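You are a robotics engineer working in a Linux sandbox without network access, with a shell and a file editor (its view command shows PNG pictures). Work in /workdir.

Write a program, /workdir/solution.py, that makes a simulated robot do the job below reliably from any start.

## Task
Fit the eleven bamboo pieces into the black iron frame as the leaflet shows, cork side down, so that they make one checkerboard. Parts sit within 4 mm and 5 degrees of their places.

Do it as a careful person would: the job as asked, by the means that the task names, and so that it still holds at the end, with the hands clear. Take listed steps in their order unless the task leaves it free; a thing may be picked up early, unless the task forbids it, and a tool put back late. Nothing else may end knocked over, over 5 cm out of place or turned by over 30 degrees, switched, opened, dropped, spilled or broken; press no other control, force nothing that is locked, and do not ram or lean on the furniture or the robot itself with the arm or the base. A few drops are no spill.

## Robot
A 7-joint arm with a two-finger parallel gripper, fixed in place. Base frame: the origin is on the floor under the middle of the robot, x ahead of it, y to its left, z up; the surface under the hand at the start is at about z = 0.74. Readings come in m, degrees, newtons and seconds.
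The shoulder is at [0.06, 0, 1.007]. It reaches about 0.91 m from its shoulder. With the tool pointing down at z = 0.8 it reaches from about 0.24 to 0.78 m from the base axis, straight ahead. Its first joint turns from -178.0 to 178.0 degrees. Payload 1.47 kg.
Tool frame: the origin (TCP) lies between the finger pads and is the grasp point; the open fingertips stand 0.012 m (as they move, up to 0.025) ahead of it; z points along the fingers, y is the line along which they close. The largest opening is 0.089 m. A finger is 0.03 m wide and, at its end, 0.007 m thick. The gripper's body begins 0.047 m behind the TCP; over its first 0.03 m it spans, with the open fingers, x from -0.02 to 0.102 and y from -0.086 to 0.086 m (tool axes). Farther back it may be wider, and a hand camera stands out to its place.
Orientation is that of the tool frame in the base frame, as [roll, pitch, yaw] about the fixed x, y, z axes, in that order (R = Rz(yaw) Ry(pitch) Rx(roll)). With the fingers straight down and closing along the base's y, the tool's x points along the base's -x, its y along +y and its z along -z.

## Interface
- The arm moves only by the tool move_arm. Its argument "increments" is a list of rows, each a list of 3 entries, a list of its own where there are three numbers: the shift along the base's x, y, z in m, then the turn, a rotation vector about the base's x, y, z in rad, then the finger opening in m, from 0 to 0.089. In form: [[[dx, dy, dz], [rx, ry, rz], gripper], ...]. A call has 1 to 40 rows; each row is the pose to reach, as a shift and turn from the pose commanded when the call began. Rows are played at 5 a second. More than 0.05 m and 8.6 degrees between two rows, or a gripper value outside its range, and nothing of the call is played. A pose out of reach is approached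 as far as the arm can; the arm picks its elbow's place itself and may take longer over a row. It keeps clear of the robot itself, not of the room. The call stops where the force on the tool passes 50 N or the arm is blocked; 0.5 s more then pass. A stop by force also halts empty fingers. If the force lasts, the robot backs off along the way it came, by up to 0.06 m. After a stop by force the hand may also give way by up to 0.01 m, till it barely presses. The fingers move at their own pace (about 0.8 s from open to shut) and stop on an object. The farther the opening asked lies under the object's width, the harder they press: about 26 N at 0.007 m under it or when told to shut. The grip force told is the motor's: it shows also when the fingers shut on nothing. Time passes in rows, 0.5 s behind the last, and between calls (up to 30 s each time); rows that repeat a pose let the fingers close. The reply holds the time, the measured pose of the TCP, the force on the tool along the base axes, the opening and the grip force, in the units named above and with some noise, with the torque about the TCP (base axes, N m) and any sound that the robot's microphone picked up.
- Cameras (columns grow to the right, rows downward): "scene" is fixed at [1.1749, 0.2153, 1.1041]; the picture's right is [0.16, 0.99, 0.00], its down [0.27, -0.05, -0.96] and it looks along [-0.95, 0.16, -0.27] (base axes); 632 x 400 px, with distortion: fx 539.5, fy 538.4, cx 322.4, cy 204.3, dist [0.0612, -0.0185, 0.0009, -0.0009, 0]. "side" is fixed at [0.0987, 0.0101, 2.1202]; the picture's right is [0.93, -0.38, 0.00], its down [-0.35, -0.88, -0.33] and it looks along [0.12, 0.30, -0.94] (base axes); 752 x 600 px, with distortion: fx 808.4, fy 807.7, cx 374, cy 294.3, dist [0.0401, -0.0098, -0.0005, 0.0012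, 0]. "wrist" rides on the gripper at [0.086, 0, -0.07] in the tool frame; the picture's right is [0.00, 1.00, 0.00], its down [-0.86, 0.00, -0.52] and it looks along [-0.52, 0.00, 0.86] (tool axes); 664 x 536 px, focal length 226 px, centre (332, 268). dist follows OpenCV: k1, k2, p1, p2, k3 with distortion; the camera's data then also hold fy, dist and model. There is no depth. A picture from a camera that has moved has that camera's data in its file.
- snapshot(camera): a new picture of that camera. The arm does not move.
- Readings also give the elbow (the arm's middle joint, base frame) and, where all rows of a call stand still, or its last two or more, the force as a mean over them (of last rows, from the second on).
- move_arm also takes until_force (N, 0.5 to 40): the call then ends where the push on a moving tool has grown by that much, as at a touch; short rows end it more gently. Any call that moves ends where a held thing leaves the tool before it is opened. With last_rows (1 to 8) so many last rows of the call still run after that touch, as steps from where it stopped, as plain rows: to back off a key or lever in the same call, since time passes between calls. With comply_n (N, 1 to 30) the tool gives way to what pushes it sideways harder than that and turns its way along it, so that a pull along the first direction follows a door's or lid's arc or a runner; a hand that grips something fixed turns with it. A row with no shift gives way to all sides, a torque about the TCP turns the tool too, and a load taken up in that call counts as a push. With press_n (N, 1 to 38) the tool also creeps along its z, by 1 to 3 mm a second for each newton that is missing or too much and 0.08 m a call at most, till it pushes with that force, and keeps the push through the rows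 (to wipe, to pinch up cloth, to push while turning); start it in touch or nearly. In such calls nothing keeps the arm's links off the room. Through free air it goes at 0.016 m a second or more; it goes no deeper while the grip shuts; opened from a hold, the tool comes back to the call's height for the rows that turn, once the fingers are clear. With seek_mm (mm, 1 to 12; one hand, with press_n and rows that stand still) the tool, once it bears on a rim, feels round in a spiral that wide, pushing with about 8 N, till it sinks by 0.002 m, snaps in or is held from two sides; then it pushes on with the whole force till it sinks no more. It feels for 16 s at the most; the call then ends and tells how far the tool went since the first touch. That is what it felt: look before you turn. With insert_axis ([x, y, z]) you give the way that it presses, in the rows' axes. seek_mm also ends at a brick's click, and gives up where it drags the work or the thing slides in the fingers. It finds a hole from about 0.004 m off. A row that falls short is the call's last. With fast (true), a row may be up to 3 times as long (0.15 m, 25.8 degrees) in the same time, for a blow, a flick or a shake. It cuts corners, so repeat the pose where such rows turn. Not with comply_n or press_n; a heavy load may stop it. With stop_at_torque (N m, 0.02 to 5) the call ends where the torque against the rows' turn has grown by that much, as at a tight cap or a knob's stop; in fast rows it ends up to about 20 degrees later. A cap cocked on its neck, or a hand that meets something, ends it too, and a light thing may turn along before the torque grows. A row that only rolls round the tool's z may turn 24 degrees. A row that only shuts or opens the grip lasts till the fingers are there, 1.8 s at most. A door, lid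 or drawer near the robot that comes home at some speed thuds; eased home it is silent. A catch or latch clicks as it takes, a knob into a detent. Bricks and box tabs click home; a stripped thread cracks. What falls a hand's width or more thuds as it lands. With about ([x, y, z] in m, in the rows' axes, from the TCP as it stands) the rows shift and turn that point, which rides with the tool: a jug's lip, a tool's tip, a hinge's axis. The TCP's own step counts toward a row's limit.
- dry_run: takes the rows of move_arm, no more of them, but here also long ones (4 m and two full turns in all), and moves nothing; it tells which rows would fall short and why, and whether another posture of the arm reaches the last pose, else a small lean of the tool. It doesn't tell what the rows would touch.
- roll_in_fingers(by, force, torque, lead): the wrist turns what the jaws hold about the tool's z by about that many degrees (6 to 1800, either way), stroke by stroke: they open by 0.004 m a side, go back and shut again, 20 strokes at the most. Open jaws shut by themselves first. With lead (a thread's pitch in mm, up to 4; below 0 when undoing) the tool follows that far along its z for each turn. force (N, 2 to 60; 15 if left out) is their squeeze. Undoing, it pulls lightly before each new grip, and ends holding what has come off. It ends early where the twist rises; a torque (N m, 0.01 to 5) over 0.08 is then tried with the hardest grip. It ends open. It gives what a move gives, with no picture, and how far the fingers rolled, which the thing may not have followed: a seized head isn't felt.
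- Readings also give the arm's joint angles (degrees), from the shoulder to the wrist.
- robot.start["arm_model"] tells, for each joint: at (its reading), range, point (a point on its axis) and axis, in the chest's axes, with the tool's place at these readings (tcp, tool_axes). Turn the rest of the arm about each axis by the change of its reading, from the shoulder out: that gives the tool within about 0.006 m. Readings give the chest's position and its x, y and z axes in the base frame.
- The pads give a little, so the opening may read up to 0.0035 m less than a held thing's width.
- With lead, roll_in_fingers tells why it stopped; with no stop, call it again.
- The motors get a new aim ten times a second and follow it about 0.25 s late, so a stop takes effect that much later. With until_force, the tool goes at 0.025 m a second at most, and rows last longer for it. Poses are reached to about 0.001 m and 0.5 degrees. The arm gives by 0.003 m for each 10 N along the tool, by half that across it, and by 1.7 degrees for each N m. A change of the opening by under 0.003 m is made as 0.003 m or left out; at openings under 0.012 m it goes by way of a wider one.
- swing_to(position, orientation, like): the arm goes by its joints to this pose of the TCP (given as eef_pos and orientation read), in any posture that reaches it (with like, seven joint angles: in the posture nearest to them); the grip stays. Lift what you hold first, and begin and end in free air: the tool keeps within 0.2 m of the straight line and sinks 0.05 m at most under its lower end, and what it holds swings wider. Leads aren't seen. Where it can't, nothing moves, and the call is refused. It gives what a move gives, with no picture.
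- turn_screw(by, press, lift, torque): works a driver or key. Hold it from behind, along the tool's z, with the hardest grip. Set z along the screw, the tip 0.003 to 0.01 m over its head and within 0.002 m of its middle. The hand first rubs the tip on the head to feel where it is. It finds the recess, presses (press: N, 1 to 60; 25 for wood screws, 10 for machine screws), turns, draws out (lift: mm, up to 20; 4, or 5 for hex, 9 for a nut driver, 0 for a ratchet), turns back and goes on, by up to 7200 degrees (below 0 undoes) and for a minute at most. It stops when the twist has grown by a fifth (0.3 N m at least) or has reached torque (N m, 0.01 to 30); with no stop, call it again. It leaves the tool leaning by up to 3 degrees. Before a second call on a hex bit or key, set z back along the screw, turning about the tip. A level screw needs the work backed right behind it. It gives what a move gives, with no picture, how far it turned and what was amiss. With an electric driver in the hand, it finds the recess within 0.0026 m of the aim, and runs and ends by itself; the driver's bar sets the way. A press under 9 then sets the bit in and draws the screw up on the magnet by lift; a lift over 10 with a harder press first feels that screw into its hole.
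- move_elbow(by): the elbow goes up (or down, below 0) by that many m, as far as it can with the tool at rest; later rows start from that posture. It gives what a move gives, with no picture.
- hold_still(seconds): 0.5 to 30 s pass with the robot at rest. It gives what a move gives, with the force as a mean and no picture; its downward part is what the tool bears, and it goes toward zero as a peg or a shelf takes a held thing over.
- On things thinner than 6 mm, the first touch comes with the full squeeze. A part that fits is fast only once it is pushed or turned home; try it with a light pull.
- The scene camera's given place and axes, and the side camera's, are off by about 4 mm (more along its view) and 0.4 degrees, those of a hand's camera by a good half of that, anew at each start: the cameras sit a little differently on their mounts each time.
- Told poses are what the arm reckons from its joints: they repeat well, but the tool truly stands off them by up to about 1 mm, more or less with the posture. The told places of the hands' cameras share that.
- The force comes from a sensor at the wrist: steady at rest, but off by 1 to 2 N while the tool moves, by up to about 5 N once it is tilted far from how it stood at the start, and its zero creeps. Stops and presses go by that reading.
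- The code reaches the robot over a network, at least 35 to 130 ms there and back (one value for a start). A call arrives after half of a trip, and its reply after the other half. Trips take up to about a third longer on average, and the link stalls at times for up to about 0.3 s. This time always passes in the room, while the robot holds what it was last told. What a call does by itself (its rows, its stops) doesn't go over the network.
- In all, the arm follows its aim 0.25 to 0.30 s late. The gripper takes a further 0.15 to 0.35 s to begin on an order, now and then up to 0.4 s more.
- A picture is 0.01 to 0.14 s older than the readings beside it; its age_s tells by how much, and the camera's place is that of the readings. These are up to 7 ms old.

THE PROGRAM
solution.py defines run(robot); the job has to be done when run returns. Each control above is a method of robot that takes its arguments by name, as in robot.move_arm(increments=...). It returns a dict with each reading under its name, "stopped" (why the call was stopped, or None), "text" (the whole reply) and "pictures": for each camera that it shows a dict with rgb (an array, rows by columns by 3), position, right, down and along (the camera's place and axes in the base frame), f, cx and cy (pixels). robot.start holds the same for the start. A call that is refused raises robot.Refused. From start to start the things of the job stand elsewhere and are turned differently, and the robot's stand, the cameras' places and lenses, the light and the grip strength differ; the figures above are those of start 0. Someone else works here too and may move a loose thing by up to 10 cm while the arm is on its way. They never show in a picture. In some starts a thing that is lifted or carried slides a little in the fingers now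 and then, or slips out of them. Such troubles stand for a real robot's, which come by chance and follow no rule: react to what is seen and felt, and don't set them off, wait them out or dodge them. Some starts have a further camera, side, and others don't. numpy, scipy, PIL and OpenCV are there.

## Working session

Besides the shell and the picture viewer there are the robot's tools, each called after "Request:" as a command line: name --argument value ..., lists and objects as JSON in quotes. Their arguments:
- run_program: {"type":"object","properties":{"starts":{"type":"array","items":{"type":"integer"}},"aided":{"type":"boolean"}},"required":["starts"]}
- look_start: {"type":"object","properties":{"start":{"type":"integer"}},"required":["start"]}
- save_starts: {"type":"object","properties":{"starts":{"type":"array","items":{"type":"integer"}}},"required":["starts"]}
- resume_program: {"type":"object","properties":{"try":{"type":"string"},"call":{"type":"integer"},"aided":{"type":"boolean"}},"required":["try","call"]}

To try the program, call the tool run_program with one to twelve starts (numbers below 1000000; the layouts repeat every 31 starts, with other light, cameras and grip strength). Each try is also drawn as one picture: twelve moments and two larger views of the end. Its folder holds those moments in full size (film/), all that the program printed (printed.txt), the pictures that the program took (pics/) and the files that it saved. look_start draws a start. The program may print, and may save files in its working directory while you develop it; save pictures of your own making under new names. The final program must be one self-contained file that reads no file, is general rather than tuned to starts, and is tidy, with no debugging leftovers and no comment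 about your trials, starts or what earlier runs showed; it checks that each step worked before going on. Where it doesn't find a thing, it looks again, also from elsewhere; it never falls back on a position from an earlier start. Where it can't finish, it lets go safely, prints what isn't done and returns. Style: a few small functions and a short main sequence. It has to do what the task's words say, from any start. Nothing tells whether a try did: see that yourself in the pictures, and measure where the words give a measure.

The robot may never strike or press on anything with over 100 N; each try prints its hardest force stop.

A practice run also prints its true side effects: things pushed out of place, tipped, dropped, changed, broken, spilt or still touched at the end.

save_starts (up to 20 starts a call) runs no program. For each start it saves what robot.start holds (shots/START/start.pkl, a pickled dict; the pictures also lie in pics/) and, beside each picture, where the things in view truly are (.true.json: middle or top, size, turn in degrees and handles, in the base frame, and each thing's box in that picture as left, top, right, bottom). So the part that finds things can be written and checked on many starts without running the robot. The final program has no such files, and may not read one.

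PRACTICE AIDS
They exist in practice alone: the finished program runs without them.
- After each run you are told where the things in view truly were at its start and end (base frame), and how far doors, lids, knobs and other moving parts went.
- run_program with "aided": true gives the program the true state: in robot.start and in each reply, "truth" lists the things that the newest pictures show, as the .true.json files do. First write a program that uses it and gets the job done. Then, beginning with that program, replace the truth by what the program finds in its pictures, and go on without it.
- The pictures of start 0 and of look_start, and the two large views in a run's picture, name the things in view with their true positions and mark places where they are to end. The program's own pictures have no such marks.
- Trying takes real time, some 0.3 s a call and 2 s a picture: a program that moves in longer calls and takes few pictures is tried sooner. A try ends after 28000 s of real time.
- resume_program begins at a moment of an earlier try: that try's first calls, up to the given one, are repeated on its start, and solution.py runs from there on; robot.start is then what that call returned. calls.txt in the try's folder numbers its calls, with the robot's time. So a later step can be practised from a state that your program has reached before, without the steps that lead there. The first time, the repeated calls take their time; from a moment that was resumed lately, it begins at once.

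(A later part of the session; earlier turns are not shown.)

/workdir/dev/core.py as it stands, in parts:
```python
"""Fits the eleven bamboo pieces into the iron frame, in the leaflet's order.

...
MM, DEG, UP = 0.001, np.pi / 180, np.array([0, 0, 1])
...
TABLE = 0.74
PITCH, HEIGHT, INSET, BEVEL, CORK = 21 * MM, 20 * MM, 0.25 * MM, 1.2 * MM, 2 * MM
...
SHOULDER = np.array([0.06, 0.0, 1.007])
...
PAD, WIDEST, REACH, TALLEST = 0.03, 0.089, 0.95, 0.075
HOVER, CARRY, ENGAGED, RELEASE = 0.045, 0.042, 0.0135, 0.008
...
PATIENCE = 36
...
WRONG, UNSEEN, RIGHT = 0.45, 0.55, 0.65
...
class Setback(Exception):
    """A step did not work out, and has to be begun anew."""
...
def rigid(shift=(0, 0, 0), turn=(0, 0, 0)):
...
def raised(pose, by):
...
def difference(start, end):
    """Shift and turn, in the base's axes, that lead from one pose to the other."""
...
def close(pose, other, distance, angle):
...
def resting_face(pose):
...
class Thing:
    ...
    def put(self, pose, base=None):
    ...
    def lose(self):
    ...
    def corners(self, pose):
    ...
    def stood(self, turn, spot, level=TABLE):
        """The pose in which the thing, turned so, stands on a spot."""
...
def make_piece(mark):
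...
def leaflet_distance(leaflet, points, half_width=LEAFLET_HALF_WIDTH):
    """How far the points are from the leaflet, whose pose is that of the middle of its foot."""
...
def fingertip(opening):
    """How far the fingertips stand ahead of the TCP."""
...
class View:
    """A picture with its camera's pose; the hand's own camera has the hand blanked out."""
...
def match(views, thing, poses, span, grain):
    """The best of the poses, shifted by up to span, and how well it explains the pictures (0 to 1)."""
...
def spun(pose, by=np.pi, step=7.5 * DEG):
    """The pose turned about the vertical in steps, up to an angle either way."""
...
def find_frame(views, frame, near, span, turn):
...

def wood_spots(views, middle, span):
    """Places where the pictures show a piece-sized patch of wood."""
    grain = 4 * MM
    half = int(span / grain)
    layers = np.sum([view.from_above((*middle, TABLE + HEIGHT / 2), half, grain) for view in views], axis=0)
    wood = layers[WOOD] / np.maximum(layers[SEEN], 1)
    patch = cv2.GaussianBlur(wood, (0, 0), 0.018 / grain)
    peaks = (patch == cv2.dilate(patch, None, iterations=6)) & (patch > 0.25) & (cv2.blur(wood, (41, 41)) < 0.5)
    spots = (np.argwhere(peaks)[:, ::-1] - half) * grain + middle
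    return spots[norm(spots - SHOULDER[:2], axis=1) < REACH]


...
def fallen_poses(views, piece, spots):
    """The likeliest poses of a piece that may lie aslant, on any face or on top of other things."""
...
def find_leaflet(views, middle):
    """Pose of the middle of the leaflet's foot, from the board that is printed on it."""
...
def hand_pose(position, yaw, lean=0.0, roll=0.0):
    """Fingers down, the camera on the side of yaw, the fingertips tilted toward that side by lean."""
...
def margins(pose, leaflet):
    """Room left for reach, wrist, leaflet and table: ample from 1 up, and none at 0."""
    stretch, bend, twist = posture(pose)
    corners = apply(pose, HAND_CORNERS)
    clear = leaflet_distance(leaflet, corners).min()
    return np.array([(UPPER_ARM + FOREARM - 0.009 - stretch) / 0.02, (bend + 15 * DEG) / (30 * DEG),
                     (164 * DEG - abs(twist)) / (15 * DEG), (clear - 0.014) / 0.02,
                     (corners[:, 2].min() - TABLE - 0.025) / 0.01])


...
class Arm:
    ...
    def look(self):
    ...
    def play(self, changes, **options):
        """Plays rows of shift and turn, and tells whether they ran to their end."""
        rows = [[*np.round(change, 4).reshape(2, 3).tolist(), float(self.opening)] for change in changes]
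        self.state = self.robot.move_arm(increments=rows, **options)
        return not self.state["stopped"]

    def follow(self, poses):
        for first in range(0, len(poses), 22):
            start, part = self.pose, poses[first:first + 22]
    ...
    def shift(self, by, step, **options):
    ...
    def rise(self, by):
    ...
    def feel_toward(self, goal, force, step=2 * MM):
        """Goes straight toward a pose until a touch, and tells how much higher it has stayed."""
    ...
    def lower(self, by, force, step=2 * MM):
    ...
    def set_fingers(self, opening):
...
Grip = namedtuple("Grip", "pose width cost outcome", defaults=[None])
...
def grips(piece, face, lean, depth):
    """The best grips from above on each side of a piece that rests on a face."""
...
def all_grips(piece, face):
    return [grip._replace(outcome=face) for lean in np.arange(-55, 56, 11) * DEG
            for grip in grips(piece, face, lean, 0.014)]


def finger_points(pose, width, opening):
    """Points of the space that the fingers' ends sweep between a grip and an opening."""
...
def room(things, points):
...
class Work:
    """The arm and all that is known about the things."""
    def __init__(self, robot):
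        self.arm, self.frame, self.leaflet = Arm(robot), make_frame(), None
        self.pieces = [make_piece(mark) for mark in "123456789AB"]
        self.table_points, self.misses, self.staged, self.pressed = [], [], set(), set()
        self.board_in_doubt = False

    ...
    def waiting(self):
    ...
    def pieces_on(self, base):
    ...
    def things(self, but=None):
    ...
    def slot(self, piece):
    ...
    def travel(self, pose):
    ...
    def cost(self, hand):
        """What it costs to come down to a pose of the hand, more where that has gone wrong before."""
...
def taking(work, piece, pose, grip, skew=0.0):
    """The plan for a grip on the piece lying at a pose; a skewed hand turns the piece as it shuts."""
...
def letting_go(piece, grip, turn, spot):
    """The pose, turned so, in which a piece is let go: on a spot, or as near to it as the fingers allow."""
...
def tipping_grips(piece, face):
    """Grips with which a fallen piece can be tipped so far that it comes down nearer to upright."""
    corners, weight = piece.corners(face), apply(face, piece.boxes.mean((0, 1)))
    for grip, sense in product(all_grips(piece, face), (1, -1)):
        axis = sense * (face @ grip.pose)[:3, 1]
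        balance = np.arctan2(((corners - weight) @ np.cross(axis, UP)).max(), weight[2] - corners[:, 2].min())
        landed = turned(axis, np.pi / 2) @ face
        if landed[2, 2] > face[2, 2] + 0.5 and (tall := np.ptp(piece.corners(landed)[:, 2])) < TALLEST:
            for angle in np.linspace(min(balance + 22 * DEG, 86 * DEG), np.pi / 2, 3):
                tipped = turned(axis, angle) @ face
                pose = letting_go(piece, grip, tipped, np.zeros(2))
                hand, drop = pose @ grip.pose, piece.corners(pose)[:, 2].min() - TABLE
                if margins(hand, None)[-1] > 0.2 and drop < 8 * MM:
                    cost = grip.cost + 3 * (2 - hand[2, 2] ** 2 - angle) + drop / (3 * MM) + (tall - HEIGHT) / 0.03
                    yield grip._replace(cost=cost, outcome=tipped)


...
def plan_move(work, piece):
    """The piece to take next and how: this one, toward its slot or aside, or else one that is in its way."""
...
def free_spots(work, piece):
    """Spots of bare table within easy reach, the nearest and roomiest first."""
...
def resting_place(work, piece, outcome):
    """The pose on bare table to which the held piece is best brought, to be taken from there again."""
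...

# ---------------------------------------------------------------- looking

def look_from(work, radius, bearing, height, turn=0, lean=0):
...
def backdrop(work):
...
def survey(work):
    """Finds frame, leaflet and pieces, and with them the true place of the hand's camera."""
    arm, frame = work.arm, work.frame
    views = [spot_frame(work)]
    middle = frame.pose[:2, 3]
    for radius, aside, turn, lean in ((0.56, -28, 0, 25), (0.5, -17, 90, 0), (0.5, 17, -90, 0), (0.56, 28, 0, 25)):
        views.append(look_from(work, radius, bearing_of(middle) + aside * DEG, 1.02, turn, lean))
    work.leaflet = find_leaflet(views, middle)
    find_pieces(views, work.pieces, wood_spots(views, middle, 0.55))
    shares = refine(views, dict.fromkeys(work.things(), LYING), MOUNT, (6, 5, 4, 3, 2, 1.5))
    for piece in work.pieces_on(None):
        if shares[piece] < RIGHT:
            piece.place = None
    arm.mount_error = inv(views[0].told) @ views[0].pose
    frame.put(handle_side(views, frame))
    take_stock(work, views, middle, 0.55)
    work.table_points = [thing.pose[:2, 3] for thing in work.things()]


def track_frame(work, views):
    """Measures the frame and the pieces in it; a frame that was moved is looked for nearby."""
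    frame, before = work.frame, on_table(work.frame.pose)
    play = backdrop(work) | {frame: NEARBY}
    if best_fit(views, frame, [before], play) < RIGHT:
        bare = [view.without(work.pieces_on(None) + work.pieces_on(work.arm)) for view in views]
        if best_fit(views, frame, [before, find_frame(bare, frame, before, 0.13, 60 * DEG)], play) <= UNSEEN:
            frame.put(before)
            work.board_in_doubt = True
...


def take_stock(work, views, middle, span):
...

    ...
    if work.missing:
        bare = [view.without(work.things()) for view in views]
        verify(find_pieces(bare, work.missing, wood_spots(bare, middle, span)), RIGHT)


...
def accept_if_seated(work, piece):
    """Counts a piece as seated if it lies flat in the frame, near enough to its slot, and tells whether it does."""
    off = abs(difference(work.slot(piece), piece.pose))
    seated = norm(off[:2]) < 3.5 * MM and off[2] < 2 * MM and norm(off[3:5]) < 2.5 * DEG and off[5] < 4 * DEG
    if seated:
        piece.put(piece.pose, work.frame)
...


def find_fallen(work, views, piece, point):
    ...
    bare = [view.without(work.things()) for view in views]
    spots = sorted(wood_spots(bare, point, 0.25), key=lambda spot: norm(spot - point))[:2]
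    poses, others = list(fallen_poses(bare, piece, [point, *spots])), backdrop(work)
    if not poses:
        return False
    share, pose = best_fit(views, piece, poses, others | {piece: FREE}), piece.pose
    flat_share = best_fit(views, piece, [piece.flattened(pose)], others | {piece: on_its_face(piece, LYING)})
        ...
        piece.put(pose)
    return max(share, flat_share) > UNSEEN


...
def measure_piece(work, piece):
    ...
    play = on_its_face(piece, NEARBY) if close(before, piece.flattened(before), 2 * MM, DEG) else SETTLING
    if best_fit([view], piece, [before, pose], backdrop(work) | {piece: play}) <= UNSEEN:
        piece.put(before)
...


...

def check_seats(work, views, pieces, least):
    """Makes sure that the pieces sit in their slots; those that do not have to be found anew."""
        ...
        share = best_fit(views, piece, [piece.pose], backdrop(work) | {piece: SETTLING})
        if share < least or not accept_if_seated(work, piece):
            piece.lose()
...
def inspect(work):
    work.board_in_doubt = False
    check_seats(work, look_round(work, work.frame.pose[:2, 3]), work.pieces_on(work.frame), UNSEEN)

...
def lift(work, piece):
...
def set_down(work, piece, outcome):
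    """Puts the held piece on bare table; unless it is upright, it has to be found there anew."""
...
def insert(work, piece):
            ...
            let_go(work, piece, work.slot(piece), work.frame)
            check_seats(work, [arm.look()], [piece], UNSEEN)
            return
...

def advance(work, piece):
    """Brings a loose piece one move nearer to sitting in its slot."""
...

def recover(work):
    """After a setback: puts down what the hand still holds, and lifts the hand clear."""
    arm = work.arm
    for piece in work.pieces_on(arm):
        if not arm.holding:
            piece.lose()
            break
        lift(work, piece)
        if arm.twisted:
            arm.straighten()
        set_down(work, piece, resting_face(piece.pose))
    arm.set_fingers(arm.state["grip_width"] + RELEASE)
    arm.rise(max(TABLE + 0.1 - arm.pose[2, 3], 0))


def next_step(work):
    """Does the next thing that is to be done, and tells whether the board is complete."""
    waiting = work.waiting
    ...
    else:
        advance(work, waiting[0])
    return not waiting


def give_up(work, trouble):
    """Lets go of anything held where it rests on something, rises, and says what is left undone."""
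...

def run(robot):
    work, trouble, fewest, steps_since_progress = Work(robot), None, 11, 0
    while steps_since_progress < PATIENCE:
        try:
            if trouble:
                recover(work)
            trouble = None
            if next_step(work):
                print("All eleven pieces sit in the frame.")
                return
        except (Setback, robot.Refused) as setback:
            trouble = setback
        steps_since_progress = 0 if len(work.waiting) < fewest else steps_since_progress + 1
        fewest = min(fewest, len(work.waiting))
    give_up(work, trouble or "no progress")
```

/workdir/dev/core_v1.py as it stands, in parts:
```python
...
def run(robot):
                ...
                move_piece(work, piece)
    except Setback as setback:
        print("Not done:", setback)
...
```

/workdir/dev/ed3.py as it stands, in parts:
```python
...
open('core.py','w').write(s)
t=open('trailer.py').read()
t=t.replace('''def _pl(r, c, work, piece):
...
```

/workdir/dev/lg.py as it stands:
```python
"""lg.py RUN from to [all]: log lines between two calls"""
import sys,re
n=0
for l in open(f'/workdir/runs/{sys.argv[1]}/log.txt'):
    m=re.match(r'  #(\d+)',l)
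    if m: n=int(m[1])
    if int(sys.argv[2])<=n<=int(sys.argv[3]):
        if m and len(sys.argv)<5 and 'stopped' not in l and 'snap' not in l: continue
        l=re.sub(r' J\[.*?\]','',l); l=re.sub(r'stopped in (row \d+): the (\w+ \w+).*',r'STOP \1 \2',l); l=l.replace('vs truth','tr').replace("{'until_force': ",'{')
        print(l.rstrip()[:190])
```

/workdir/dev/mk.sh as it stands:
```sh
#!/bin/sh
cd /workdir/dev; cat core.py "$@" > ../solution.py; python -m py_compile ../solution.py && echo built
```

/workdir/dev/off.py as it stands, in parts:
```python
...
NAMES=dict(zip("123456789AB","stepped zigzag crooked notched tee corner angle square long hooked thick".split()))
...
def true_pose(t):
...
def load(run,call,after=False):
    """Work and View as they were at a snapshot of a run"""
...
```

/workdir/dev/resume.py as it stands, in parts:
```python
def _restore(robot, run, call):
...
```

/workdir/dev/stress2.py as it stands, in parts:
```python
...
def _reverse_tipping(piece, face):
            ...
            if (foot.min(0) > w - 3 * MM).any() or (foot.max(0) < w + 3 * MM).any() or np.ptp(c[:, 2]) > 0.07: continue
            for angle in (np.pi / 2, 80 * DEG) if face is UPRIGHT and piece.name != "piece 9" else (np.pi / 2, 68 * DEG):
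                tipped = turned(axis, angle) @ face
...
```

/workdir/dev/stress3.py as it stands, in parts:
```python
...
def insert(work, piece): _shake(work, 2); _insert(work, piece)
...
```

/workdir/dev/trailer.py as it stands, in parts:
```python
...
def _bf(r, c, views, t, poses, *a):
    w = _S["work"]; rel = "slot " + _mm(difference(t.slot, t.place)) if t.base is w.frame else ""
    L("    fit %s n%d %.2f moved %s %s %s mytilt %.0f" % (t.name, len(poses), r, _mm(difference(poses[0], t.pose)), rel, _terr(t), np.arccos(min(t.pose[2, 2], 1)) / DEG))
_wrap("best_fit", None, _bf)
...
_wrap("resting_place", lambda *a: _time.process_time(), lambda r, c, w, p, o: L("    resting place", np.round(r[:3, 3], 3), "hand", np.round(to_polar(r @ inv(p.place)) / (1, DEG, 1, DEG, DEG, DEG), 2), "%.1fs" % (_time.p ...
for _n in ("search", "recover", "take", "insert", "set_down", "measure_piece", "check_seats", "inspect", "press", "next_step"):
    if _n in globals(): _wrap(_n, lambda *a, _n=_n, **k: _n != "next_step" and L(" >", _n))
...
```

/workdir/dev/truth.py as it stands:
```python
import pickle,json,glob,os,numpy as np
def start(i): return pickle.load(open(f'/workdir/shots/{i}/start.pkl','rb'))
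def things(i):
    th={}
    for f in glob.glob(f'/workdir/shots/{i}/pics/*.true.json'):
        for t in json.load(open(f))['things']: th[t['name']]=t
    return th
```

```bash
cd /workdir/dev; python lg.py 019_start56 103 143 all | grep -v "seats\|snapshot" | sed 's/ F\[[^]]*\]//' | cut -c1-165 | grep -v "^  #1\(0[6-9]\|1[01]\|2[2-9]\|3[01]\) "; grep "#139 " ../runs/019_start56/log.txt | cut -c100-400
```

```text
  #103 move n3  t179 pos [0.3887, 0.5964, 0.805] ori [179.9, 0.3, -3.8] g20.4/22
  #104 move n3  t180 pos [0.3886, 0.5965, 0.8049] ori [179.9, 0.3, -3.8] g20.4/23
  #105 move n3  t182 pos [0.3886, 0.5965, 0.805] ori [179.9, 0.4, -3.8] g28.3/0
! insert setback: STOP row 1 held thing
! next_step setback: STOP row 1 held thing
 > recover
 > search
  #112 move n11  t192 pos [0.3333, 0.5345, 0.9207] ori [179.9, 0.2, 133.0] g88.3/0
    stock missing [('piece 3', [0.422, 0.577, 0.772], 34)]
    fit piece 3 n6 0.98 moved [-2.50 -0.61 0.95 | -2.61 9.04 2.38]  tr [ 1.   0.7 -0.4] yaw -0.3 tilt 34 mytilt 34
    fit piece 3 n1 0.13 moved [-0.04 -0.20 0.00 | -0.00 -0.00 4.27]  tr [  1.    0.5 -22. ] yaw 4.0 tilt 34 mytilt 0
== plan piece 3 cost 4.2 width 41 grip [ 10. -13.  34.]: r0.70 az58 turn-147 lean-26 -> r0.67 az57 turn33 lean-33 STAGE (1.6s)
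  #114 move n22  t201 pos [0.3421, 0.4722, 0.8605] ori [157.8, 15.5, -15.9] g57.6/0
  #115 move n17  t206 pos [0.4473, 0.5933, 0.8282] ori [144.0, 21.6, -103.3] g57.6/0
 > measure_piece
    fit piece 3 n2 0.95 moved [-0.99 -0.17 0.62 | -0.19 0.57 0.02]  tr [0.1 0.5 0.2] yaw -0.4 tilt 34 mytilt 34
 > take
  #117 move n2  t207 pos [0.4339, 0.5937, 0.8104] ori [144.0, 21.0, -103.2] g57.6/0
  #118 move n9 {5} t209 pos [0.4252, 0.5931, 0.7961] ori [144.0, 21.0, -103.3] g57.6/0
  #119 move n3  t211 pos [0.4252, 0.5931, 0.7962] ori [144.1, 21.0, -103.3] g41.5/22
  #120 move n3  t212 pos [0.4255, 0.5927, 0.8367] ori [144.0, 20.9, -103.3] g41.5/22
 > set_down
! resting_place setback: there is no room to put piece 3 down
! set_down setback: there is no room to put piece 3 down
! next_step setback: there is no room to put piece 3 down
 > recover
  #121 move n1  t215 pos [0.4251, 0.5922, 0.8529] ori [144.1, 21.0, -103.3] g41.5/21
 > set_down
! resting_place setback: there is no room to put piece 3 down
! set_down setback: there is no room to put piece 3 down
! recover setback: there is no room to put piece 3 down
 > recover
 > search
    stock missing [('piece 3', [0.335, 0.531, 0.768], 159)]
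    fit piece 3 n5 0.90 moved [0.13 -0.11 0.89 | 0.57 5.96 2.56]  tr [0.1 1.3 1.8] yaw -0.1 tilt 159 mytilt 158
    fit piece 3 n1 0.44 moved [2.00 0.41 0.00 | 0.00 0.00 -2.75]  tr [  2.1   1.7 -18. ] yaw -2.9 tilt 159 mytilt nan
== plan piece 3 cost 4.4 width 20 grip [-29.  21. -11.]: r0.62 az64 turn-2 lean21 -> r0.68 az61 turn-61 lean-180 TIP STAGE (0.5s)
  #133 move n12  t240 pos [0.3309, 0.5559, 0.8458] ori [-174.5, -20.8, 60.9] g36.7/0
 > measure_piece
    fit piece 3 n2 0.90 moved [-0.76 1.82 -0.61 | 0.66 -0.56 -3.24]  tr [-0.4  3.1  1.2] yaw -3.3 tilt 159 mytilt 158
 > take
  #135 move n2  t242 pos [0.3299, 0.5585, 0.8214] ori [-174.7, -21.9, 57.8] g36.7/0
  #136 move n11 {5} t244 pos [0.3283, 0.5591, 0.8003] ori [-174.7, -21.9, 57.8] g36.7/0
  #137 move n3  t247 pos [0.3284, 0.5592, 0.8004] ori [-174.8, -21.8, 57.8] g20.4/26
  #138 move n3  t248 pos [0.3279, 0.5592, 0.8449] ori [-174.8, -21.9, 57.8] g20.4/27
 > set_down
    resting place [0.226 0.432 0.773] hand [  0.47  71.46   0.8  -51.46  86.     0.  ] 0.3s
  #139 move n12  t252 pos [0.2205, 0.4599, 0.8633] ori [-166.5, -82.2, 9.3] g20.4/26 STOP row 12 arm was
! set_down setback: STOP row 12 arm was
! next_step setback: STOP row 12 arm was
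 > recover
  #140 move n1  t253 pos [0.2205, 0.4593, 0.8752] ori [-169.4, -81.6, 12.3] g20.4/27
  #141 move n7  t255 pos [0.2202, 0.4599, 1.0759] ori [-169.2, -81.6, 12.1] g20.4/27
  #142 move n0  t256 pos [0.2203, 0.4598, 1.0754] ori [-169.3, -81.6, 12.1] g20.4/27
  #143 swing_to REFUSED it found no way there; nothing moved
 > set_down
! resting_place setback: there is no room to put piece 3 down
! set_down setback: there is no room to put piece 3 down
! recover setback: there is no room to put piece 3 down
 > recover
.3] J[107, 51, -5, 123, 82, -78, -4] stopped in row 12: the arm was blocked (hand on something outside); the commanded pose is now the measured one
```

```bash
cd /workdir/dev; cat sh.py | head -20; python sh.py 019_start56 109 115
```

```text
"""sh.py RUN calls... : pictures with model outlines"""
from off import *
run=sys.argv[1]; looks=pickle.load(open(f'/workdir/runs/{run}/looks.pkl','rb')); ims=[]
for call in map(int,sys.argv[2:]):
    call=max(k for k in looks if k<=call); w,v=load(run,call)
    im=draw(v,w.things(),2)[:860,140:1190]; im=cv2.resize(im,None,fx=.55,fy=.55,interpolation=cv2.INTER_AREA)
    cv2.putText(im,str(call),(5,20),0,.7,(255,255,0),2); ims.append(im)
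sheet(ims,2)
```

```bash
cd /workdir/dev; python lg.py 019_start56 121 127 all | grep -v "seats\|snapshot" | sed 's/ F\[[^]]*\]//' | cut -c1-145 | tail -8; python - <<'EOF'
import sys; sys.path.insert(0,'/workdir/dev')
from off import *
w,v=load('019_start56',116); w0,_=load('019_start56',14); w.table_points=w0.table_points
p=w.pieces[2]; q,pl=plan_move(w,p); print(q.name, pl.cost, pl.grip.outcome is UPRIGHT)
hand=p.pose@pl.approach
w.arm.state.update(eef_pos=hand[:3,3]+(0,0,.04),orientation=Rotation.from_matrix(hand[:3,:3]).as_euler('xyz',degrees=True),grip_width=.0415)
p.base,p.place=w.arm,inv(pl.grip.pose); held=Grip(inv(p.place),.0415,0)
sp=free_spots(w,p); print(len(sp), np.round(sp[:40:6],2).tolist())
for spot in sp[:40:8]:
    r=[]
    for turn in spun(UPRIGHT,step=60*DEG)[1:]:
        pose=letting_go(p,held,turn,spot); c=p.corners(pose)
        r.append('%.1f/%.0f/%.0f'%(taking(w,p,pose,held).cost, room(w.things(but=p),c)/MM, leaflet_distance(w.leaflet,c).min()/MM))
    print(np.round(spot,2),r)
EOF
```

```text
! resting_place setback: there is no room to put piece 3 down
! set_down setback: there is no room to put piece 3 down
! recover setback: there is no room to put piece 3 down
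 > recover
  #125 move n3  t224 pos [0.3224, 0.4254, 1.0752] ori [-180.0, -0.1, 58.4] g40.3/0
  #126 move n1  t225 pos [0.3224, 0.4254, 1.0752] ori [-180.0, -0.1, 58.4] g40.3/0
 > search
  #127 move n11  t227 pos [0.3552, 0.4018, 0.9202] ori [-179.8, 0.3, -16.3] g88.8/0Traceback (most recent call last):
  File "<stdin>", line 3, in <module>
  File "/workdir/dev/off.py", line 32, in load
    looks=pickle.load(open(f'/workdir/runs/{run}/looks.pkl','rb')); st=looks[call]
                                                                       ~~~~~^^^^^^
KeyError: 14
```

```bash
cd /workdir/dev; grep -A1 "#12[234] " ../runs/019_start56/log.txt | sed 's/ F\[[^]]*\]//' | cut -c1-220; cat > t23.py <<'EOF'
from off import *
ks=sorted(pickle.load(open('/workdir/runs/019_start56/looks.pkl','rb')))
w,v=load('019_start56',116); w0,_=load('019_start56',ks[5]); w.table_points=w0.table_points
p=w.pieces[2]; q,pl=plan_move(w,p); print(q.name, pl.cost, pl.grip.outcome is UPRIGHT)
hand=p.pose@pl.approach
w.arm.state.update(eef_pos=hand[:3,3]+(0,0,.04),orientation=Rotation.from_matrix(hand[:3,:3]).as_euler('xyz',degrees=True),grip_width=.0415)
p.base,p.place=w.arm,inv(pl.grip.pose); held=Grip(inv(p.place),.0415,0)
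sp=free_spots(w,p); print(len(sp), np.round(sp[:40:6],2).tolist())
for spot in sp[:40:8]:
    r=[]
    for turn in spun(UPRIGHT,step=60*DEG)[1:]:
        pose=letting_go(p,held,turn,spot); c=p.corners(pose)
        r.append('%.1f/%.0f/%.0f'%(taking(w,p,pose,held).cost, room(w.things(but=p),c)/MM, leaflet_distance(w.leaflet,c).min()/MM))
    print(np.round(spot,2),r)
print(margins(pose@held.pose,w.leaflet))
EOF
python t23.py
```

```text
  #122 move n10  t216 pos [0.3876, 0.5326, 0.9345] ori [144.1, 21.1, -103.3] g32.4/0 J[62, 37, -24, 80, 55, 81, 120] stopped in row 4: the held thing left the tool; the commanded pose is now the measured one
  #123 move n0  t217 pos [0.3877, 0.5325, 0.9343] ori [144.1, 21.1, -103.3] g32.4/0 J[50, 35, -7, 81, 46, 76, 124] 
  #124 swin n0  t221 pos [0.3224, 0.4252, 1.0752] ori [-179.9, 0.0, 58.4] g32.4/0 J[52, 4, 7, 94, 0, 82, 0] 
 > set_down
piece 3 4.241761761003846 True
0 []Traceback (most recent call last):
  File "/workdir/dev/t23.py", line 15, in <module>
    print(margins(pose@held.pose,w.leaflet))
                  ^^^^
NameError: name 'pose' is not defined. Did you mean: 'close'?
```

```bash
cd /workdir/dev; cat > t24.py <<'EOF'
from off import *
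ks=sorted(pickle.load(open('/workdir/runs/019_start56/looks.pkl','rb')))
w,v=load('019_start56',116); w0,_=load('019_start56',ks[5]); w.table_points=w0.table_points
print([(t.name[-2:],t.pose[:2,3].round(2).tolist()) for t in w.things()]); print(np.round(w.table_points,2).tolist())
EOF
python t24.py; grep -n "survey\|stock" ../runs/019_start56/log.txt | head -5 | cut -c1-200
```

```text
[('me', [0.41, 0.54]), (' 1', [0.35, 0.57]), (' 2', [0.38, 0.57]), (' 3', [0.42, 0.58]), (' 4', [0.56, 0.4]), (' 5', [0.26, 0.63]), (' 6', [0.45, 0.35]), (' 7', [0.65, 0.43]), (' 8', [0.6, 0.57]), (' 9', [0.22, 0.53]), ('10', [0.36, 0.42]), ('11', [0.14, 0.65])]
[[0.41, 0.54]]
18:    stock missing []
19:survey mount [-1.07 -0.55 -0.02 | -0.11 0.05 -0.04] leaflet [0.412 0.689 0.   ] missing []
106:    stock missing []
150:    stock missing [('piece 3', [0.424, 0.575, 0.758], 0)]
195:    stock missing [('piece 3', [0.422, 0.577, 0.772], 34)]
```

```bash
cd /workdir/dev; sed -i 's/ks\[5\]/ks[6]/' t23.py; python t23.py; python - <<'EOF'
import pickle; print(sorted(pickle.load(open('/workdir/runs/019_start56/looks.pkl','rb')))[:9])
EOF
sed -n 1,12p ../runs/019_start56/log.txt | cut -c1-150 | grep -v "^  #"
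```

```text
piece 3 4.241761761003846 True
26 [[0.24, 0.44], [0.22, 0.4], [0.26, 0.44], [0.24, 0.48], [0.16, 0.58]]
[0.24 0.44] ['inf/37/198', 'inf/44/182', 'inf/39/192', 'inf/37/198', 'inf/44/182', 'inf/39/192']
[0.2  0.42] ['inf/48/215', 'inf/48/200', 'inf/45/209', 'inf/48/215', 'inf/48/200', 'inf/45/209']
[0.22 0.46] ['inf/22/181', 'inf/22/165', 'inf/12/175', 'inf/22/181', 'inf/22/165', 'inf/12/175']
[0.16 0.58] ['inf/23/77', 'inf/14/61', 'inf/14/71', 'inf/23/77', 'inf/14/61', 'inf/14/71']
[11.86534317  0.15056763 -0.19893281  5.94793768 -0.97543675]
[5, 7, 9, 11, 13, 15, 17, 23, 31]
    fit frame n1 0.27 moved [-0.32 2.88 -0.00 | -0.00 -0.00 -0.50]  vs truth [ 545.1 -767.2   -0. ] yaw 89.8 tilt 0 mytilt 0
    fit frame n1 0.97 moved [0.09 -0.61 0.00 | 0.00 -0.00 -0.55]  vs truth [1.8 1.  0. ] yaw -0.0 tilt 0 mytilt 0
```

```bash
cd /workdir/dev; cat > ed9.py <<'EOF'
s = open('core.py').read()
def rep(a, b):
    global s
    assert s.count(a) == 1, (s.count(a), a)
    s = s.replace(a, b)
rep('''    """Room left for reach, wrist, leaflet and table: ample from 1 up, and none at 0."""''',
    '''    """Room left for reach, wrist, leaflet, tilt and table: ample from 1 up, and none at 0."""''')
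rep('''                     (corners[:, 2].min() - TABLE - 0.025) / 0.01])
''', '''                     (-pose[2, 2] - 0.45) / 0.1, (corners[:, 2].min() - TABLE - 0.025) / 0.01])


def clears_table(hand):
    return margins(hand, None)[-2:].min() > 0.2
''')
rep('''    return [grip._replace(outcome=face) for lean in np.arange(-55, 56, 11) * DEG
            for grip in grips(piece, face, lean, 0.014)]
''', '''    return [grip._replace(outcome=face) for lean in np.arange(-55, 56, 11) * DEG
            for grip in grips(piece, face, lean, 0.014) if clears_table(piece.stood(face, np.zeros(2)) @ grip.pose)]
''')
rep("if margins(hand, None)[-1] > 0.2 and drop < 8 * MM:", "if clears_table(hand) and drop < 8 * MM:")

rep("self.table_points, self.misses, self.staged, self.pressed = [], [], set(), set()",
    "self.table_points, self.misses, self.pushed, self.staged, self.pressed = [], [], [], set(), set()")
rep('''    """Counts a piece as seated if it lies flat in the frame, near enough to its slot, and tells whether it does."""
    off = abs(difference(work.slot(piece), piece.pose))
    seated = norm(off[:2]) < 3.5 * MM and off[2] < 2 * MM and norm(off[3:5]) < 2.5 * DEG and off[5] < 4 * DEG
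''', '''    """Counts a piece as seated if it lies flat on the frame's floor at its slot, and tells whether it does."""
    off = abs(difference(work.slot(piece), piece.pose))
    seated = norm(off[:2]) < PITCH / 2 and off[2] < 2 * MM and norm(off[3:5]) < 2.5 * DEG and off[5] < 10 * DEG
''')
rep('''# ---------------------------------------------------------------- looking
''', '''def pushes(work, piece):
    """For each wall that stands out of the slot: a cost, where shut fingers fit beside it, and their way."""
    for middle, quarter in product(piece.boxes.mean(1), range(4)):
        wall = rigid(middle, (0, 0, quarter * np.pi / 2)) @ rigid((PITCH / 2, 0, 0))
        outward = (piece.pose @ wall)[:3, 0]
        out = difference(work.slot(piece) @ wall, piece.pose @ wall)[:3] @ outward
        for aside, yaw, lean in product((0, -0.01, 0.01), (90, -90), (0, 12, 24)) if out > 2 * MM else ():
            tip = hand_pose((0.011, aside, PAD / 2 * np.sin(lean * DEG)), yaw * DEG, lean * DEG)
            hand = piece.pose @ wall @ tip @ rigid(-UP * fingertip(0))
            if room(work.things(), finger_points(hand, 0, 0)) > MM and (cost := work.cost(hand)) < np.inf:
                yield cost + lean / 15 + (abs(aside) / 10 - out) / MM, piece, hand, -outward * (out + 4 * MM)


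def plan_push(work):
    """The piece, hand pose and way for pushing a seated piece home, if one needs that."""
    options = [push for piece in work.pieces_on(work.frame) if work.pushed.count(piece) < 3
               for push in pushes(work, piece)]
    return min(options, key=lambda option: option[0])[1:] if options else None


# ---------------------------------------------------------------- looking
''')
rep('''def advance(work, piece):''', '''def push(work, piece, hand, way):
    """Pushes a piece along the frame's floor with shut fingers, if the frame is still where it was."""
    arm, frame_before = work.arm, work.frame.pose
    arm.opening = 0
    work.travel(raised(hand, HOVER))
    track_frame(work, [arm.look()])
    if close(frame_before, work.frame.pose, 1.5 * MM, DEG):
        work.pushed.append(piece)
        if arm.feel_toward(hand, force=5) < 2 * MM:
            arm.shift(way, step=MM, until_force=6)
        arm.shift(-way / norm(way) * 2 * MM, step=2 * MM)
        arm.rise(HOVER)
        piece.lose()


def advance(work, piece):''')
rep('''    else:
        advance(work, waiting[0])
''', '''    elif plan := plan_push(work):
        push(work, *plan)
    else:
        advance(work, waiting[0])
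''')
i, j = s.index("def recover(work):"), s.index("def next_step(work):")
s = s[:i] + '''def recover(work):
    """After a setback: sets down what the hand holds, on bare table if it can, and lifts the hand clear."""
    arm = work.arm
    for piece in work.pieces_on(arm):
        if arm.holding:
            with suppress(Setback):
                lift(work, piece)
                set_down(work, piece, resting_face(piece.pose))
    if arm.holding:
        arm.lower(arm.pose[2, 3] - TABLE, force=4, step=3 * MM)
    for piece in work.pieces_on(arm):
        piece.lose()
    arm.set_fingers(arm.state["grip_width"] + RELEASE)
    arm.shift(UP * max(TABLE + 0.1 - arm.pose[2, 3], 0), step=0.02)


''' + s[j:]
i = s.index("def give_up(work, trouble):")
s = s[:i] + '''def run(robot):
    work, trouble, fewest, steps_since_progress = Work(robot), "no progress", 11, 0
    while steps_since_progress < PATIENCE:
        try:
            if next_step(work):
                print("All eleven pieces sit in the frame.")
                return
        except (Setback, robot.Refused) as setback:
            trouble = setback
            recover(work)
        steps_since_progress = 0 if len(work.waiting) < fewest else steps_since_progress + 1
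        fewest = min(fewest, len(work.waiting))
    undone = ", ".join(piece.name for piece in work.waiting) or "the last check"
    print(f"Not done: {undone}. Last setback: {trouble}.")
'''
open('core.py', 'w').write(s)
t = open('trailer.py').read()
t = t.replace('"inspect", "press", "next_step")', '"inspect", "press", "push", "next_step")').replace("np.arccos(min(t.pose[2, 2], 1))", "np.arccos(np.clip(t.pose[2, 2], -1, 1))")
open('trailer.py', 'w').write(t)
t = open('stress2.py').read().replace("margins(hand, None)[-1] > 0.2", "clears_table(hand)").replace("(np.pi / 2, 80 * DEG) if face is UPRIGHT and piece.name != \"piece 9\" else (np.pi / 2, 68 * DEG)", "(np.pi / 2, 80 * DEG, 72 * DEG)")
open('stress2.py', 'w').write(t)
EOF
python ed9.py; python - <<'EOF'
import sys; sys.path.insert(0,'/workdir/dev')
from off import *
for m in "123456789AB":
    p=make_piece(m); row=[]
    for f in FALLEN:
        g=sorted(tipping_grips(p,f),key=lambda g:g.cost)
        row.append("n%d c%.1f"%(len(g),g[0].cost) if g else 'none')
    print(m,' | '.join(row))
ks=sorted(pickle.load(open('/workdir/runs/019_start60/looks.pkl','rb')))
w,v=load('019_start60',[k for k in ks if k>308][0]); p=w.pieces[7]
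p.put(w.slot(p)@rigid((.005,0,0)),w.frame); t=time.time(); r=plan_push(w); print(r[0].name, (inv(w.slot(p))@r[1])[:3,3].round(4), r[2].round(4), time.time()-t)
p.put(w.slot(p),w.frame); w.pieces[9].put(w.slot(w.pieces[9]),w.frame); p=w.pieces[4]; p.put(w.slot(p)@rigid((0,-.006,0)),w.frame); r=plan_push(w); print(r[0].name, (inv(w.slot(p))@r[1])[:3,3].round(4), r[2].round(4))
EOF
```

```text
1 n60 c2.3 | n60 c2.3 | n41 c2.8 | n41 c2.8 | n18 c5.6
2 n62 c2.8 | n56 c2.3 | n56 c2.3 | n62 c2.8 | n22 c6.0
3 n60 c2.8 | n60 c2.8 | n60 c2.3 | n60 c2.3 | n32 c6.1
4 n41 c3.7 | n37 c3.7 | n60 c2.8 | n60 c2.8 | n22 c5.2
5 n60 c2.3 | n60 c2.3 | n43 c3.7 | n33 c2.3 | n24 c4.3
6 n36 c2.3 | n43 c2.8 | n43 c2.8 | n36 c2.3 | n14 c4.1
7 n54 c2.3 | n61 c3.7 | n54 c2.3 | n61 c3.7 | n38 c5.3
8 n41 c2.8 | n41 c2.8 | n41 c2.8 | n41 c2.8 | n12 c6.7
9 n8 c5.3 | n8 c5.3 | n75 c2.3 | n75 c2.3 | n16 c5.4
A n55 c2.3 | n62 c2.8 | n33 c2.3 | n43 c3.7 | n27 c4.3
B n56 c2.3 | n62 c2.8 | n39 c2.8 | n41 c3.7 | n21 c4.7
piece 8 [ 0.0369 -0.0204  0.0343] [-0.009  -0.0001 -0.    ] 0.04833388328552246
piece 5 [ 0.0204 -0.0275  0.0343] [-0.0001  0.01   -0.    ]
```

```bash
cd /workdir/dev; python - <<'EOF'
s = open('core.py').read()
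a='''        self.state = self.robot.move_arm(increments=rows, **options)
'''
b='''        try:
            self.state = self.robot.move_arm(increments=rows, **options)
        except self.robot.Refused as refusal:
            raise Setback(refusal) from refusal
'''
assert a in s; s=s.replace(a,b)
a="        except (Setback, robot.Refused) as setback:"
assert a in s; s=s.replace(a,"        except Setback as setback:")
open('core.py','w').write(s)
EOF
cat > t25.py <<'EOF'
"""is there a resting place for each piece, in order, in each layout?"""
from off import *
import truth
for i in map(int,sys.argv[1:]):
    s=dict(truth.start(i)); th=truth.things(i); w=Work(types.SimpleNamespace(start=s)); t0=time.time()
    w.frame.put(true_pose(th['iron frame']))
    try:
        for p,k in zip(w.pieces,NAMES): p.put(true_pose(th[NAMES[k]+' bamboo piece']))
    except KeyError: print(i,'incomplete'); continue
    w.leaflet=find_leaflet([View(p) for n,p in s['pictures'].items() if n!='wrist'],w.frame.pose[:2,3])
    w.table_points=[t.pose[:2,3] for t in w.things()]; out=[]
    for p in w.pieces[:4]:
        try:
            q,pl=plan_move(w,p); hand=raised(w.slot(q)@pl.grip.pose,.04)
            s.update(eef_pos=hand[:3,3],orientation=Rotation.from_matrix(hand[:3,:3]).as_euler('xyz',degrees=True),grip_width=pl.grip.width)
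            q.base,q.place=w.arm,inv(pl.grip.pose); n=len(free_spots(w,q)); resting_place(w,q,UPRIGHT); out.append(str(n))
        except Setback as e: out.append('FAIL(%s)'%str(e)[:12])
        p.put(w.slot(p),w.frame)
    print(i,','.join(out),end=' | ',flush=True)
EOF
python t25.py $(seq 0 30); ./mk.sh trailer.py stress3.py
```

```text
0 28,30,35,44 | 1 8,13,26,37 | 2 19,22,25,25 | 3 36,52,65,65 | 4 26,26,28,28 | 5 8,13,32,33 | 6 7,28,28,46 | 7 10,14,19,19 | 8 12,13,13,14 | 9 6,8,11,11 | 10 11,11,14,15 | 11 11,11,15,17 | 12 19,20,20,24 | 13 10,27,28,37 | 14 28,44,55,55 | 15 28,34,36,36 | 16 20,34,41,45 | 17 4,4,11,11 | 18 10,12,42,42 | 19 19,21,27,31 | 20 33,51,58,62 | 21 12,14,21,35 | 22 7,8,8,9 | 23 23,56,82,82 | 24 7,9,9,9 | 25 18,21,26,43 | 26 25,26,26,26 | 27 32,35,38,38 | 28 18,29,31,31 | 29 24,26,36,36 | 30 15,18,36,36 | built
```

Request:
resume_program --try "019_start60" --call 300 --aided true

```text
start 60: the program ran to its end; ended at 2472 s after 989 calls; force stops 0; side effects: none; picture: runs/020_start60/film.png
truly, at the start (base frame, m): iron frame middle [0.364, 0.518, 0.749], turned 1.0 degrees; long bamboo piece middle [0.482, 0.318, 0.75], turned -146.0 degrees; square bamboo piece middle [0.51, 0.581, 0.75], turned 168.0 degrees; corner bamboo piece middle [0.139, 0.346, 0.75], turned 48.0 degrees; hooked bamboo piece middle [0.185, 0.429, 0.75], turned 11.0 degrees; stepped bamboo piece middle [0.525, 0.496, 0.75], turned -73.0 degrees; tee bamboo piece middle [0.2, 0.568, 0.75], turned -155.0 degrees; notched bamboo piece middle [0.586, 0.578, 0.75], turned -124.0 degrees; thick bamboo piece middle [0.32, 0.363, 0.75], turned 77.0 degrees; zigzag bamboo piece middle [0.048, 0.582, 0.75], turned -136.0 degrees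; angle bamboo piece middle [0.593, 0.346, 0.75], turned 98.0 degrees; crooked bamboo piece middle [0.088, 0.46, 0.75], turned 119.0 degrees; corn holder middle [-0.016, 0.47, 0.749], turned 160.0 degrees; corn holder middle [-0.057, 0.566, 0.749], turned -165.0 degrees; corn holder middle [-0.103, 0.454, 0.749], turned 120.0 degrees; half corn cob middle [-0.06, 0.328, 0.762], turned -10.0 degrees
truly, at the end (base frame, m): iron frame middle [0.364, 0.518, 0.749], turned 1.0 degrees; long bamboo piece middle [0.323, 0.443, 0.758], turned 0.0 degrees; square bamboo piece middle [0.371, 0.476, 0.758], turned -179.0 degrees; corner bamboo piece middle [0.302, 0.495, 0.758], turned 0.0 degrees; hooked bamboo piece middle [0.428, 0.35, 0.75], turned 140.0 degrees; stepped bamboo piece middle [0.301, 0.527, 0.758], turned 0.0 degrees; tee bamboo piece middle [0.428, 0.508, 0.758], turned 0.0 degrees; notched bamboo piece middle [0.417, 0.539, 0.758], turned 1.0 degrees; thick bamboo piece middle [0.32, 0.363, 0.75], turned 77.0 degrees; zigzag bamboo piece middle [0.333, 0.528, 0.758], turned 1.0 degrees; angle bamboo piece middle [0.312, 0.485, 0.758], turned 1.0 degrees; crooked bamboo piece middle [0.375, 0.528, 0.758], turned 1.0 degrees; corn holder middle [-0.057, 0.566, 0.749], turned -165.0 degrees; corn holder middle [-0.016, 0.47, 0.749], turned 160.0 degrees; corn holder middle [-0.103, 0.454, 0.749], turned 120.0 degrees; half corn cob middle [-0.06, 0.328, 0.762], turned -10.0 degrees
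Not done: piece 1, piece 2, piece 3, piece 4, piece 5, piece 6, piece 7, piece 8, piece 9, piece 10, piece 11. Last setback: piece 2 is not to be seen.
calls 989 seated 0 cpu 245
```

```bash
cd /workdir/dev; cat resume.py; python lg.py 020_start60 0 40 | cut -c1-170 | grep -v snapshot | head -24; grep -c . ../runs/019_start60/calls.txt; sed -n 300,302p ../runs/019_start60/calls.txt
```

```text
def _restore(robot, run, call):
    looks = _pickle.load(open("/workdir/runs/%s/looks.pkl" % run, "rb"))
    st = looks[max(k for k in looks if k <= call)]
    class R:
        def __getattr__(s, n): return getattr(robot, n)
    r = R(); r.start = dict(robot.start)
    if "eef_pos" not in r.start:
        r.start.update(eef_pos=st["arm"][:3, 3].tolist(), orientation=Rotation.from_matrix(st["arm"][:3, :3]).as_euler("xyz", degrees=True).tolist(), grip_width=st["width"])
    w = Work(r); w.arm.mount_error = st["mount"]; w.leaflet = st["leaflet"]
    for t in [w.frame] + w.pieces:
        pose, base = st["things"][t.name]
        if pose is not None: t.put(pose, dict(arm=w.arm, frame=w.frame).get(base))
        if base == "arm": w.arm.opening = st["width"] - 0.009
    w.table_points = [t.pose[:2, 3] for t in w.things()]
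    _S["surveyed"] = True
    return w
    fit frame n1 0.97 moved [-0.10 -0.28 0.00 | 0.00 -0.00 -0.59]  tr [2.1 2.2 0. ] yaw -0.2 tilt 0 mytilt 0
    stock missing [('piece 1', [0.301, 0.527, 0.758], 0), ('piece 2', [0.333, 0.528, 0.758], 0), ('piece 3', [0.375, 0.528, 0.758], 0), ('piece 4', [0.417, 0.539, 0.758],
survey mount [-0.69 0.58 1.51 | -0.19 -0.03 0.10] leaflet [ 0.36   0.636 -2.   ] missing ['piece 1', 'piece 2', 'piece 3', 'piece 4', 'piece 5', 'piece 6', 'piece 7', 'pi
 > search
    stock missing [('piece 1', [0.301, 0.527, 0.758], 0), ('piece 2', [0.333, 0.528, 0.758], 0), ('piece 3', [0.375, 0.528, 0.758], 0), ('piece 4', [0.417, 0.539, 0.758],
    stock missing [('piece 1', [0.301, 0.527, 0.758], 0), ('piece 2', [0.333, 0.528, 0.758], 0), ('piece 3', [0.375, 0.528, 0.758], 0), ('piece 4', [0.417, 0.539, 0.758],
    stock missing [('piece 1', [0.301, 0.527, 0.758], 0), ('piece 2', [0.333, 0.528, 0.758], 0), ('piece 3', [0.375, 0.528, 0.758], 0), ('piece 4', [0.417, 0.539, 0.758],
    fit piece 1 n4 0.63 moved [-16.96 37.32 26.37 | -90.48 12.00 14.17]  tr [-61.9 192.6  39.6] yaw -33.9 tilt 0 mytilt 75
    fit piece 1 n1 0.11 moved [1.91 -1.03 -0.00 | -0.00 0.00 -4.03]  tr [-59.3 191.7   2.7] yaw 0.3 tilt 0 mytilt 90
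 > search
    stock missing [('piece 1', [0.301, 0.527, 0.758], 0), ('piece 2', [0.333, 0.528, 0.758], 0), ('piece 3', [0.375, 0.528, 0.758], 0), ('piece 4', [0.417, 0.539, 0.758],
    fit piece 2 n6 0.52 moved [11.55 -15.95 20.63 | 76.26 44.51 -49.09]  tr [-271.9  309.2    6.4] yaw -11.2 tilt 0 mytilt 87
    fit piece 2 n1 0.37 moved [1.90 1.14 -0.00 | 0.00 0.00 -0.55]  tr [-268.9  310.4   13.2] yaw -11.8 tilt 0 mytilt 90
439
300 531.9 s snapshot
301 534.5 s move_arm
302 535.4 s move_arm
```

```bash
cd /workdir/dev; python - <<'EOF'
import glob,re,numpy as np,collections
rows=collections.defaultdict(list)
for d in sorted(glob.glob('/workdir/runs/01[5-9]*')):
    ctx=''
    for l in open(d+'/log.txt'):
        if l.startswith(' > '): ctx=l[3:].strip()
        m=re.match(r'    fit (frame|piece \d+) n(\d+) ([\d.]+).*vs truth \[(.*?)\] yaw (\S+) tilt (\S+) mytilt (\S+)',l)
        if m:
            e=np.linalg.norm([float(x) for x in m[4].split()]); s=float(m[3])
            tilt=abs(float(m[6])-float(m[7])) if m[6]!='None' and m[7]!='nan' else 0
            ok=e<4 and tilt<6
            if (ok and s<0.8) or (not ok and s>0.5 and e>=4): rows[(ctx if m[1]!='frame' else 'frame',ok)].append('%.2f(e%.0f t%.0f/%s)'%(s,e,tilt,m[6]))
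for k,v in sorted(rows.items()): print(k,len(v),' '.join(sorted(v)[:22]))
EOF
```

```text
('frame', np.False_) 5 0.61(e82 t0/0) 0.98(e4 t0/0) 0.98(e4 t0/0) 0.98(e5 t0/0) 0.98(e5 t0/0)
('frame', True) 6 0.52(e2 t0/0) 0.68(e0 t0/0) 0.75(e2 t0/0) 0.76(e1 t0/0) 0.79(e1 t0/0) 0.79(e1 t0/0)
('insert', True) 3 0.52(e2 t1/0) 0.73(e2 t3/0) 0.75(e1 t2/0)
('measure_piece', np.False_) 2 0.57(e38 t0/0) 0.95(e12 t20/158)
('measure_piece', True) 2 0.74(e1 t0/19) 0.79(e1 t1/33)
('search', np.False_) 23 0.51(e8 t0/0) 0.51(e8 t0/0) 0.52(e8 t0/0) 0.52(e8 t0/0) 0.52(e8 t0/0) 0.52(e8 t90/0) 0.52(e8 t90/90) 0.53(e8 t0/0) 0.53(e8 t0/0) 0.54(e8 t0/0) 0.54(e8 t0/0) 0.55(e28 t0/0) 0.55(e28 t0/0) 0.55(e28 t0/0) 0.55(e8 t0/0) 0.56(e8 t0/0) 0.56(e8 t0/0) 0.56(e8 t0/0) 0.56(e9 t19/19) 0.57(e8 t0/0) 0.60(e28 t0/0) 0.60(e8 t0/0)
```

```bash
cd /workdir/dev; cat > ed10.py <<'EOF'
s = open('core.py').read()
def rep(a, b):
    global s
    assert s.count(a) == 1, (s.count(a), a)
    s = s.replace(a, b)
rep('''def wood_spots(views, middle, span):
    """Places where the pictures show a piece-sized patch of wood."""''', '''def wood_spots(views, middle, span, leaflet):
    """Places within reach where the pictures show a piece-sized patch of wood, other than printed."""''')
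rep('''    return spots[norm(spots - SHOULDER[:2], axis=1) < REACH]
''', '''    printed = leaflet_distance(leaflet, np.c_[spots, np.full(len(spots), TABLE)]) < -0.01
    return spots[(norm(spots - SHOULDER[:2], axis=1) < REACH) & ~printed]
''')
rep("wood_spots(views, middle, 0.55))", "wood_spots(views, middle, 0.55, work.leaflet))")
rep("wood_spots(bare, middle, span))", "wood_spots(bare, middle, span, work.leaflet))")
rep("wood_spots(bare, point, 0.25),", "wood_spots(bare, point, 0.25, work.leaflet),")
rep('''    poses, others = list(fallen_poses(bare, piece, [point, *spots])), backdrop(work)
    if not poses:
        return False
''', '''    poses, others = [work.slot(piece), *fallen_poses(bare, piece, [point, *spots])], backdrop(work)
''')
rep("    return max(share, flat_share) > UNSEEN\n", "    return max(share, flat_share) > RIGHT\n")
rep("backdrop(work) | {piece: play}) <= UNSEEN:", "backdrop(work) | {piece: play}) < RIGHT:")
rep("find_frame(bare, frame, before, 0.13, 60 * DEG)], play) <= UNSEEN:", "find_frame(bare, frame, before, 0.18, 60 * DEG)], play) < RIGHT:")
rep("def check_seats(work, views, pieces, least):", "def check_seats(work, views, pieces):")
rep("if share < least or not", "if share < UNSEEN or not")
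rep("work.pieces_on(work.frame), UNSEEN)", "work.pieces_on(work.frame))")
rep("[arm.look()], [piece], UNSEEN)", "[arm.look()], [piece])")
open('core.py', 'w').write(s)
EOF
python ed10.py; cat > res.sh <<'EOF'
#!/bin/sh
# res.sh RUN CALL [extra trailers]: build solution.py for resume_program with the state of that moment
cd /workdir/dev; R=$1; C=$2; shift 2
printf '\n_Work = Work\ndef Work(robot):\n    global Work; Work = _Work\n    return _restore(robot, "%s", %s)\n' $R $C > res_tmp.py
./mk.sh trailer.py resume.py res_tmp.py "$@"
EOF
chmod +x res.sh; ./res.sh 019_start60 300
```

```text
built
```

Request:
resume_program --try "019_start60" --call 300 --aided true

```text
start 60: the program ran to its end; ended at 1335 s after 440 calls; force stops 0; side effects: none; picture: runs/021_start60/film.png
truly, at the start (base frame, m): iron frame middle [0.364, 0.518, 0.749], turned 1.0 degrees; long bamboo piece middle [0.482, 0.318, 0.75], turned -146.0 degrees; square bamboo piece middle [0.51, 0.581, 0.75], turned 168.0 degrees; corner bamboo piece middle [0.139, 0.346, 0.75], turned 48.0 degrees; hooked bamboo piece middle [0.185, 0.429, 0.75], turned 11.0 degrees; stepped bamboo piece middle [0.525, 0.496, 0.75], turned -73.0 degrees; tee bamboo piece middle [0.2, 0.568, 0.75], turned -155.0 degrees; notched bamboo piece middle [0.586, 0.578, 0.75], turned -124.0 degrees; thick bamboo piece middle [0.32, 0.363, 0.75], turned 77.0 degrees; zigzag bamboo piece middle [0.048, 0.582, 0.75], turned -136.0 degrees; angle bamboo piece middle [0.593, 0.346, 0.75], turned 98.0 degrees; crooked bamboo piece middle [0.088, 0.46, 0.75], turned 119.0 degrees; corn holder middle [-0.016, 0.47, 0.749], turned 160.0 degrees; corn holder middle [-0.057, 0.566, 0.749],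 turned -165.0 degrees; corn holder middle [-0.103, 0.454, 0.749], turned 120.0 degrees; half corn cob middle [-0.06, 0.328, 0.762], turned -10.0 degrees
truly, at the end (base frame, m): iron frame middle [0.364, 0.518, 0.749], turned 1.0 degrees; long bamboo piece middle [0.323, 0.443, 0.758], turned 0.0 degrees; square bamboo piece middle [0.365, 0.476, 0.758], turned -179.0 degrees; corner bamboo piece middle [0.302, 0.495, 0.758], turned 1.0 degrees; hooked bamboo piece middle [0.387, 0.465, 0.758], turned 1.0 degrees; stepped bamboo piece middle [0.301, 0.527, 0.758], turned 0.0 degrees; tee bamboo piece middle [0.428, 0.509, 0.758], turned 1.0 degrees; notched bamboo piece middle [0.417, 0.539, 0.758], turned 1.0 degrees; thick bamboo piece middle [0.429, 0.465, 0.758], turned 1.0 degrees; zigzag bamboo piece middle [0.333, 0.528, 0.758], turned 1.0 degrees; angle bamboo piece middle [0.312, 0.485, 0.758], turned 1.0 degrees; crooked bamboo piece middle [0.375, 0.528, 0.758], turned 1.0 degrees; leaflet middle [0.36, 0.737, 0.873], turned 0.0 degrees; corn holder middle [-0.016, 0.47, 0.749], turned 160.0 degrees; corn holder middle [-0.057, 0.566, 0.749], turned -165.0 degrees; half corn cob middle [-0.06, 0.328, 0.762], turned -10.0 degrees
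All eleven pieces sit in the frame.
calls 440 seated 11 cpu 116
```

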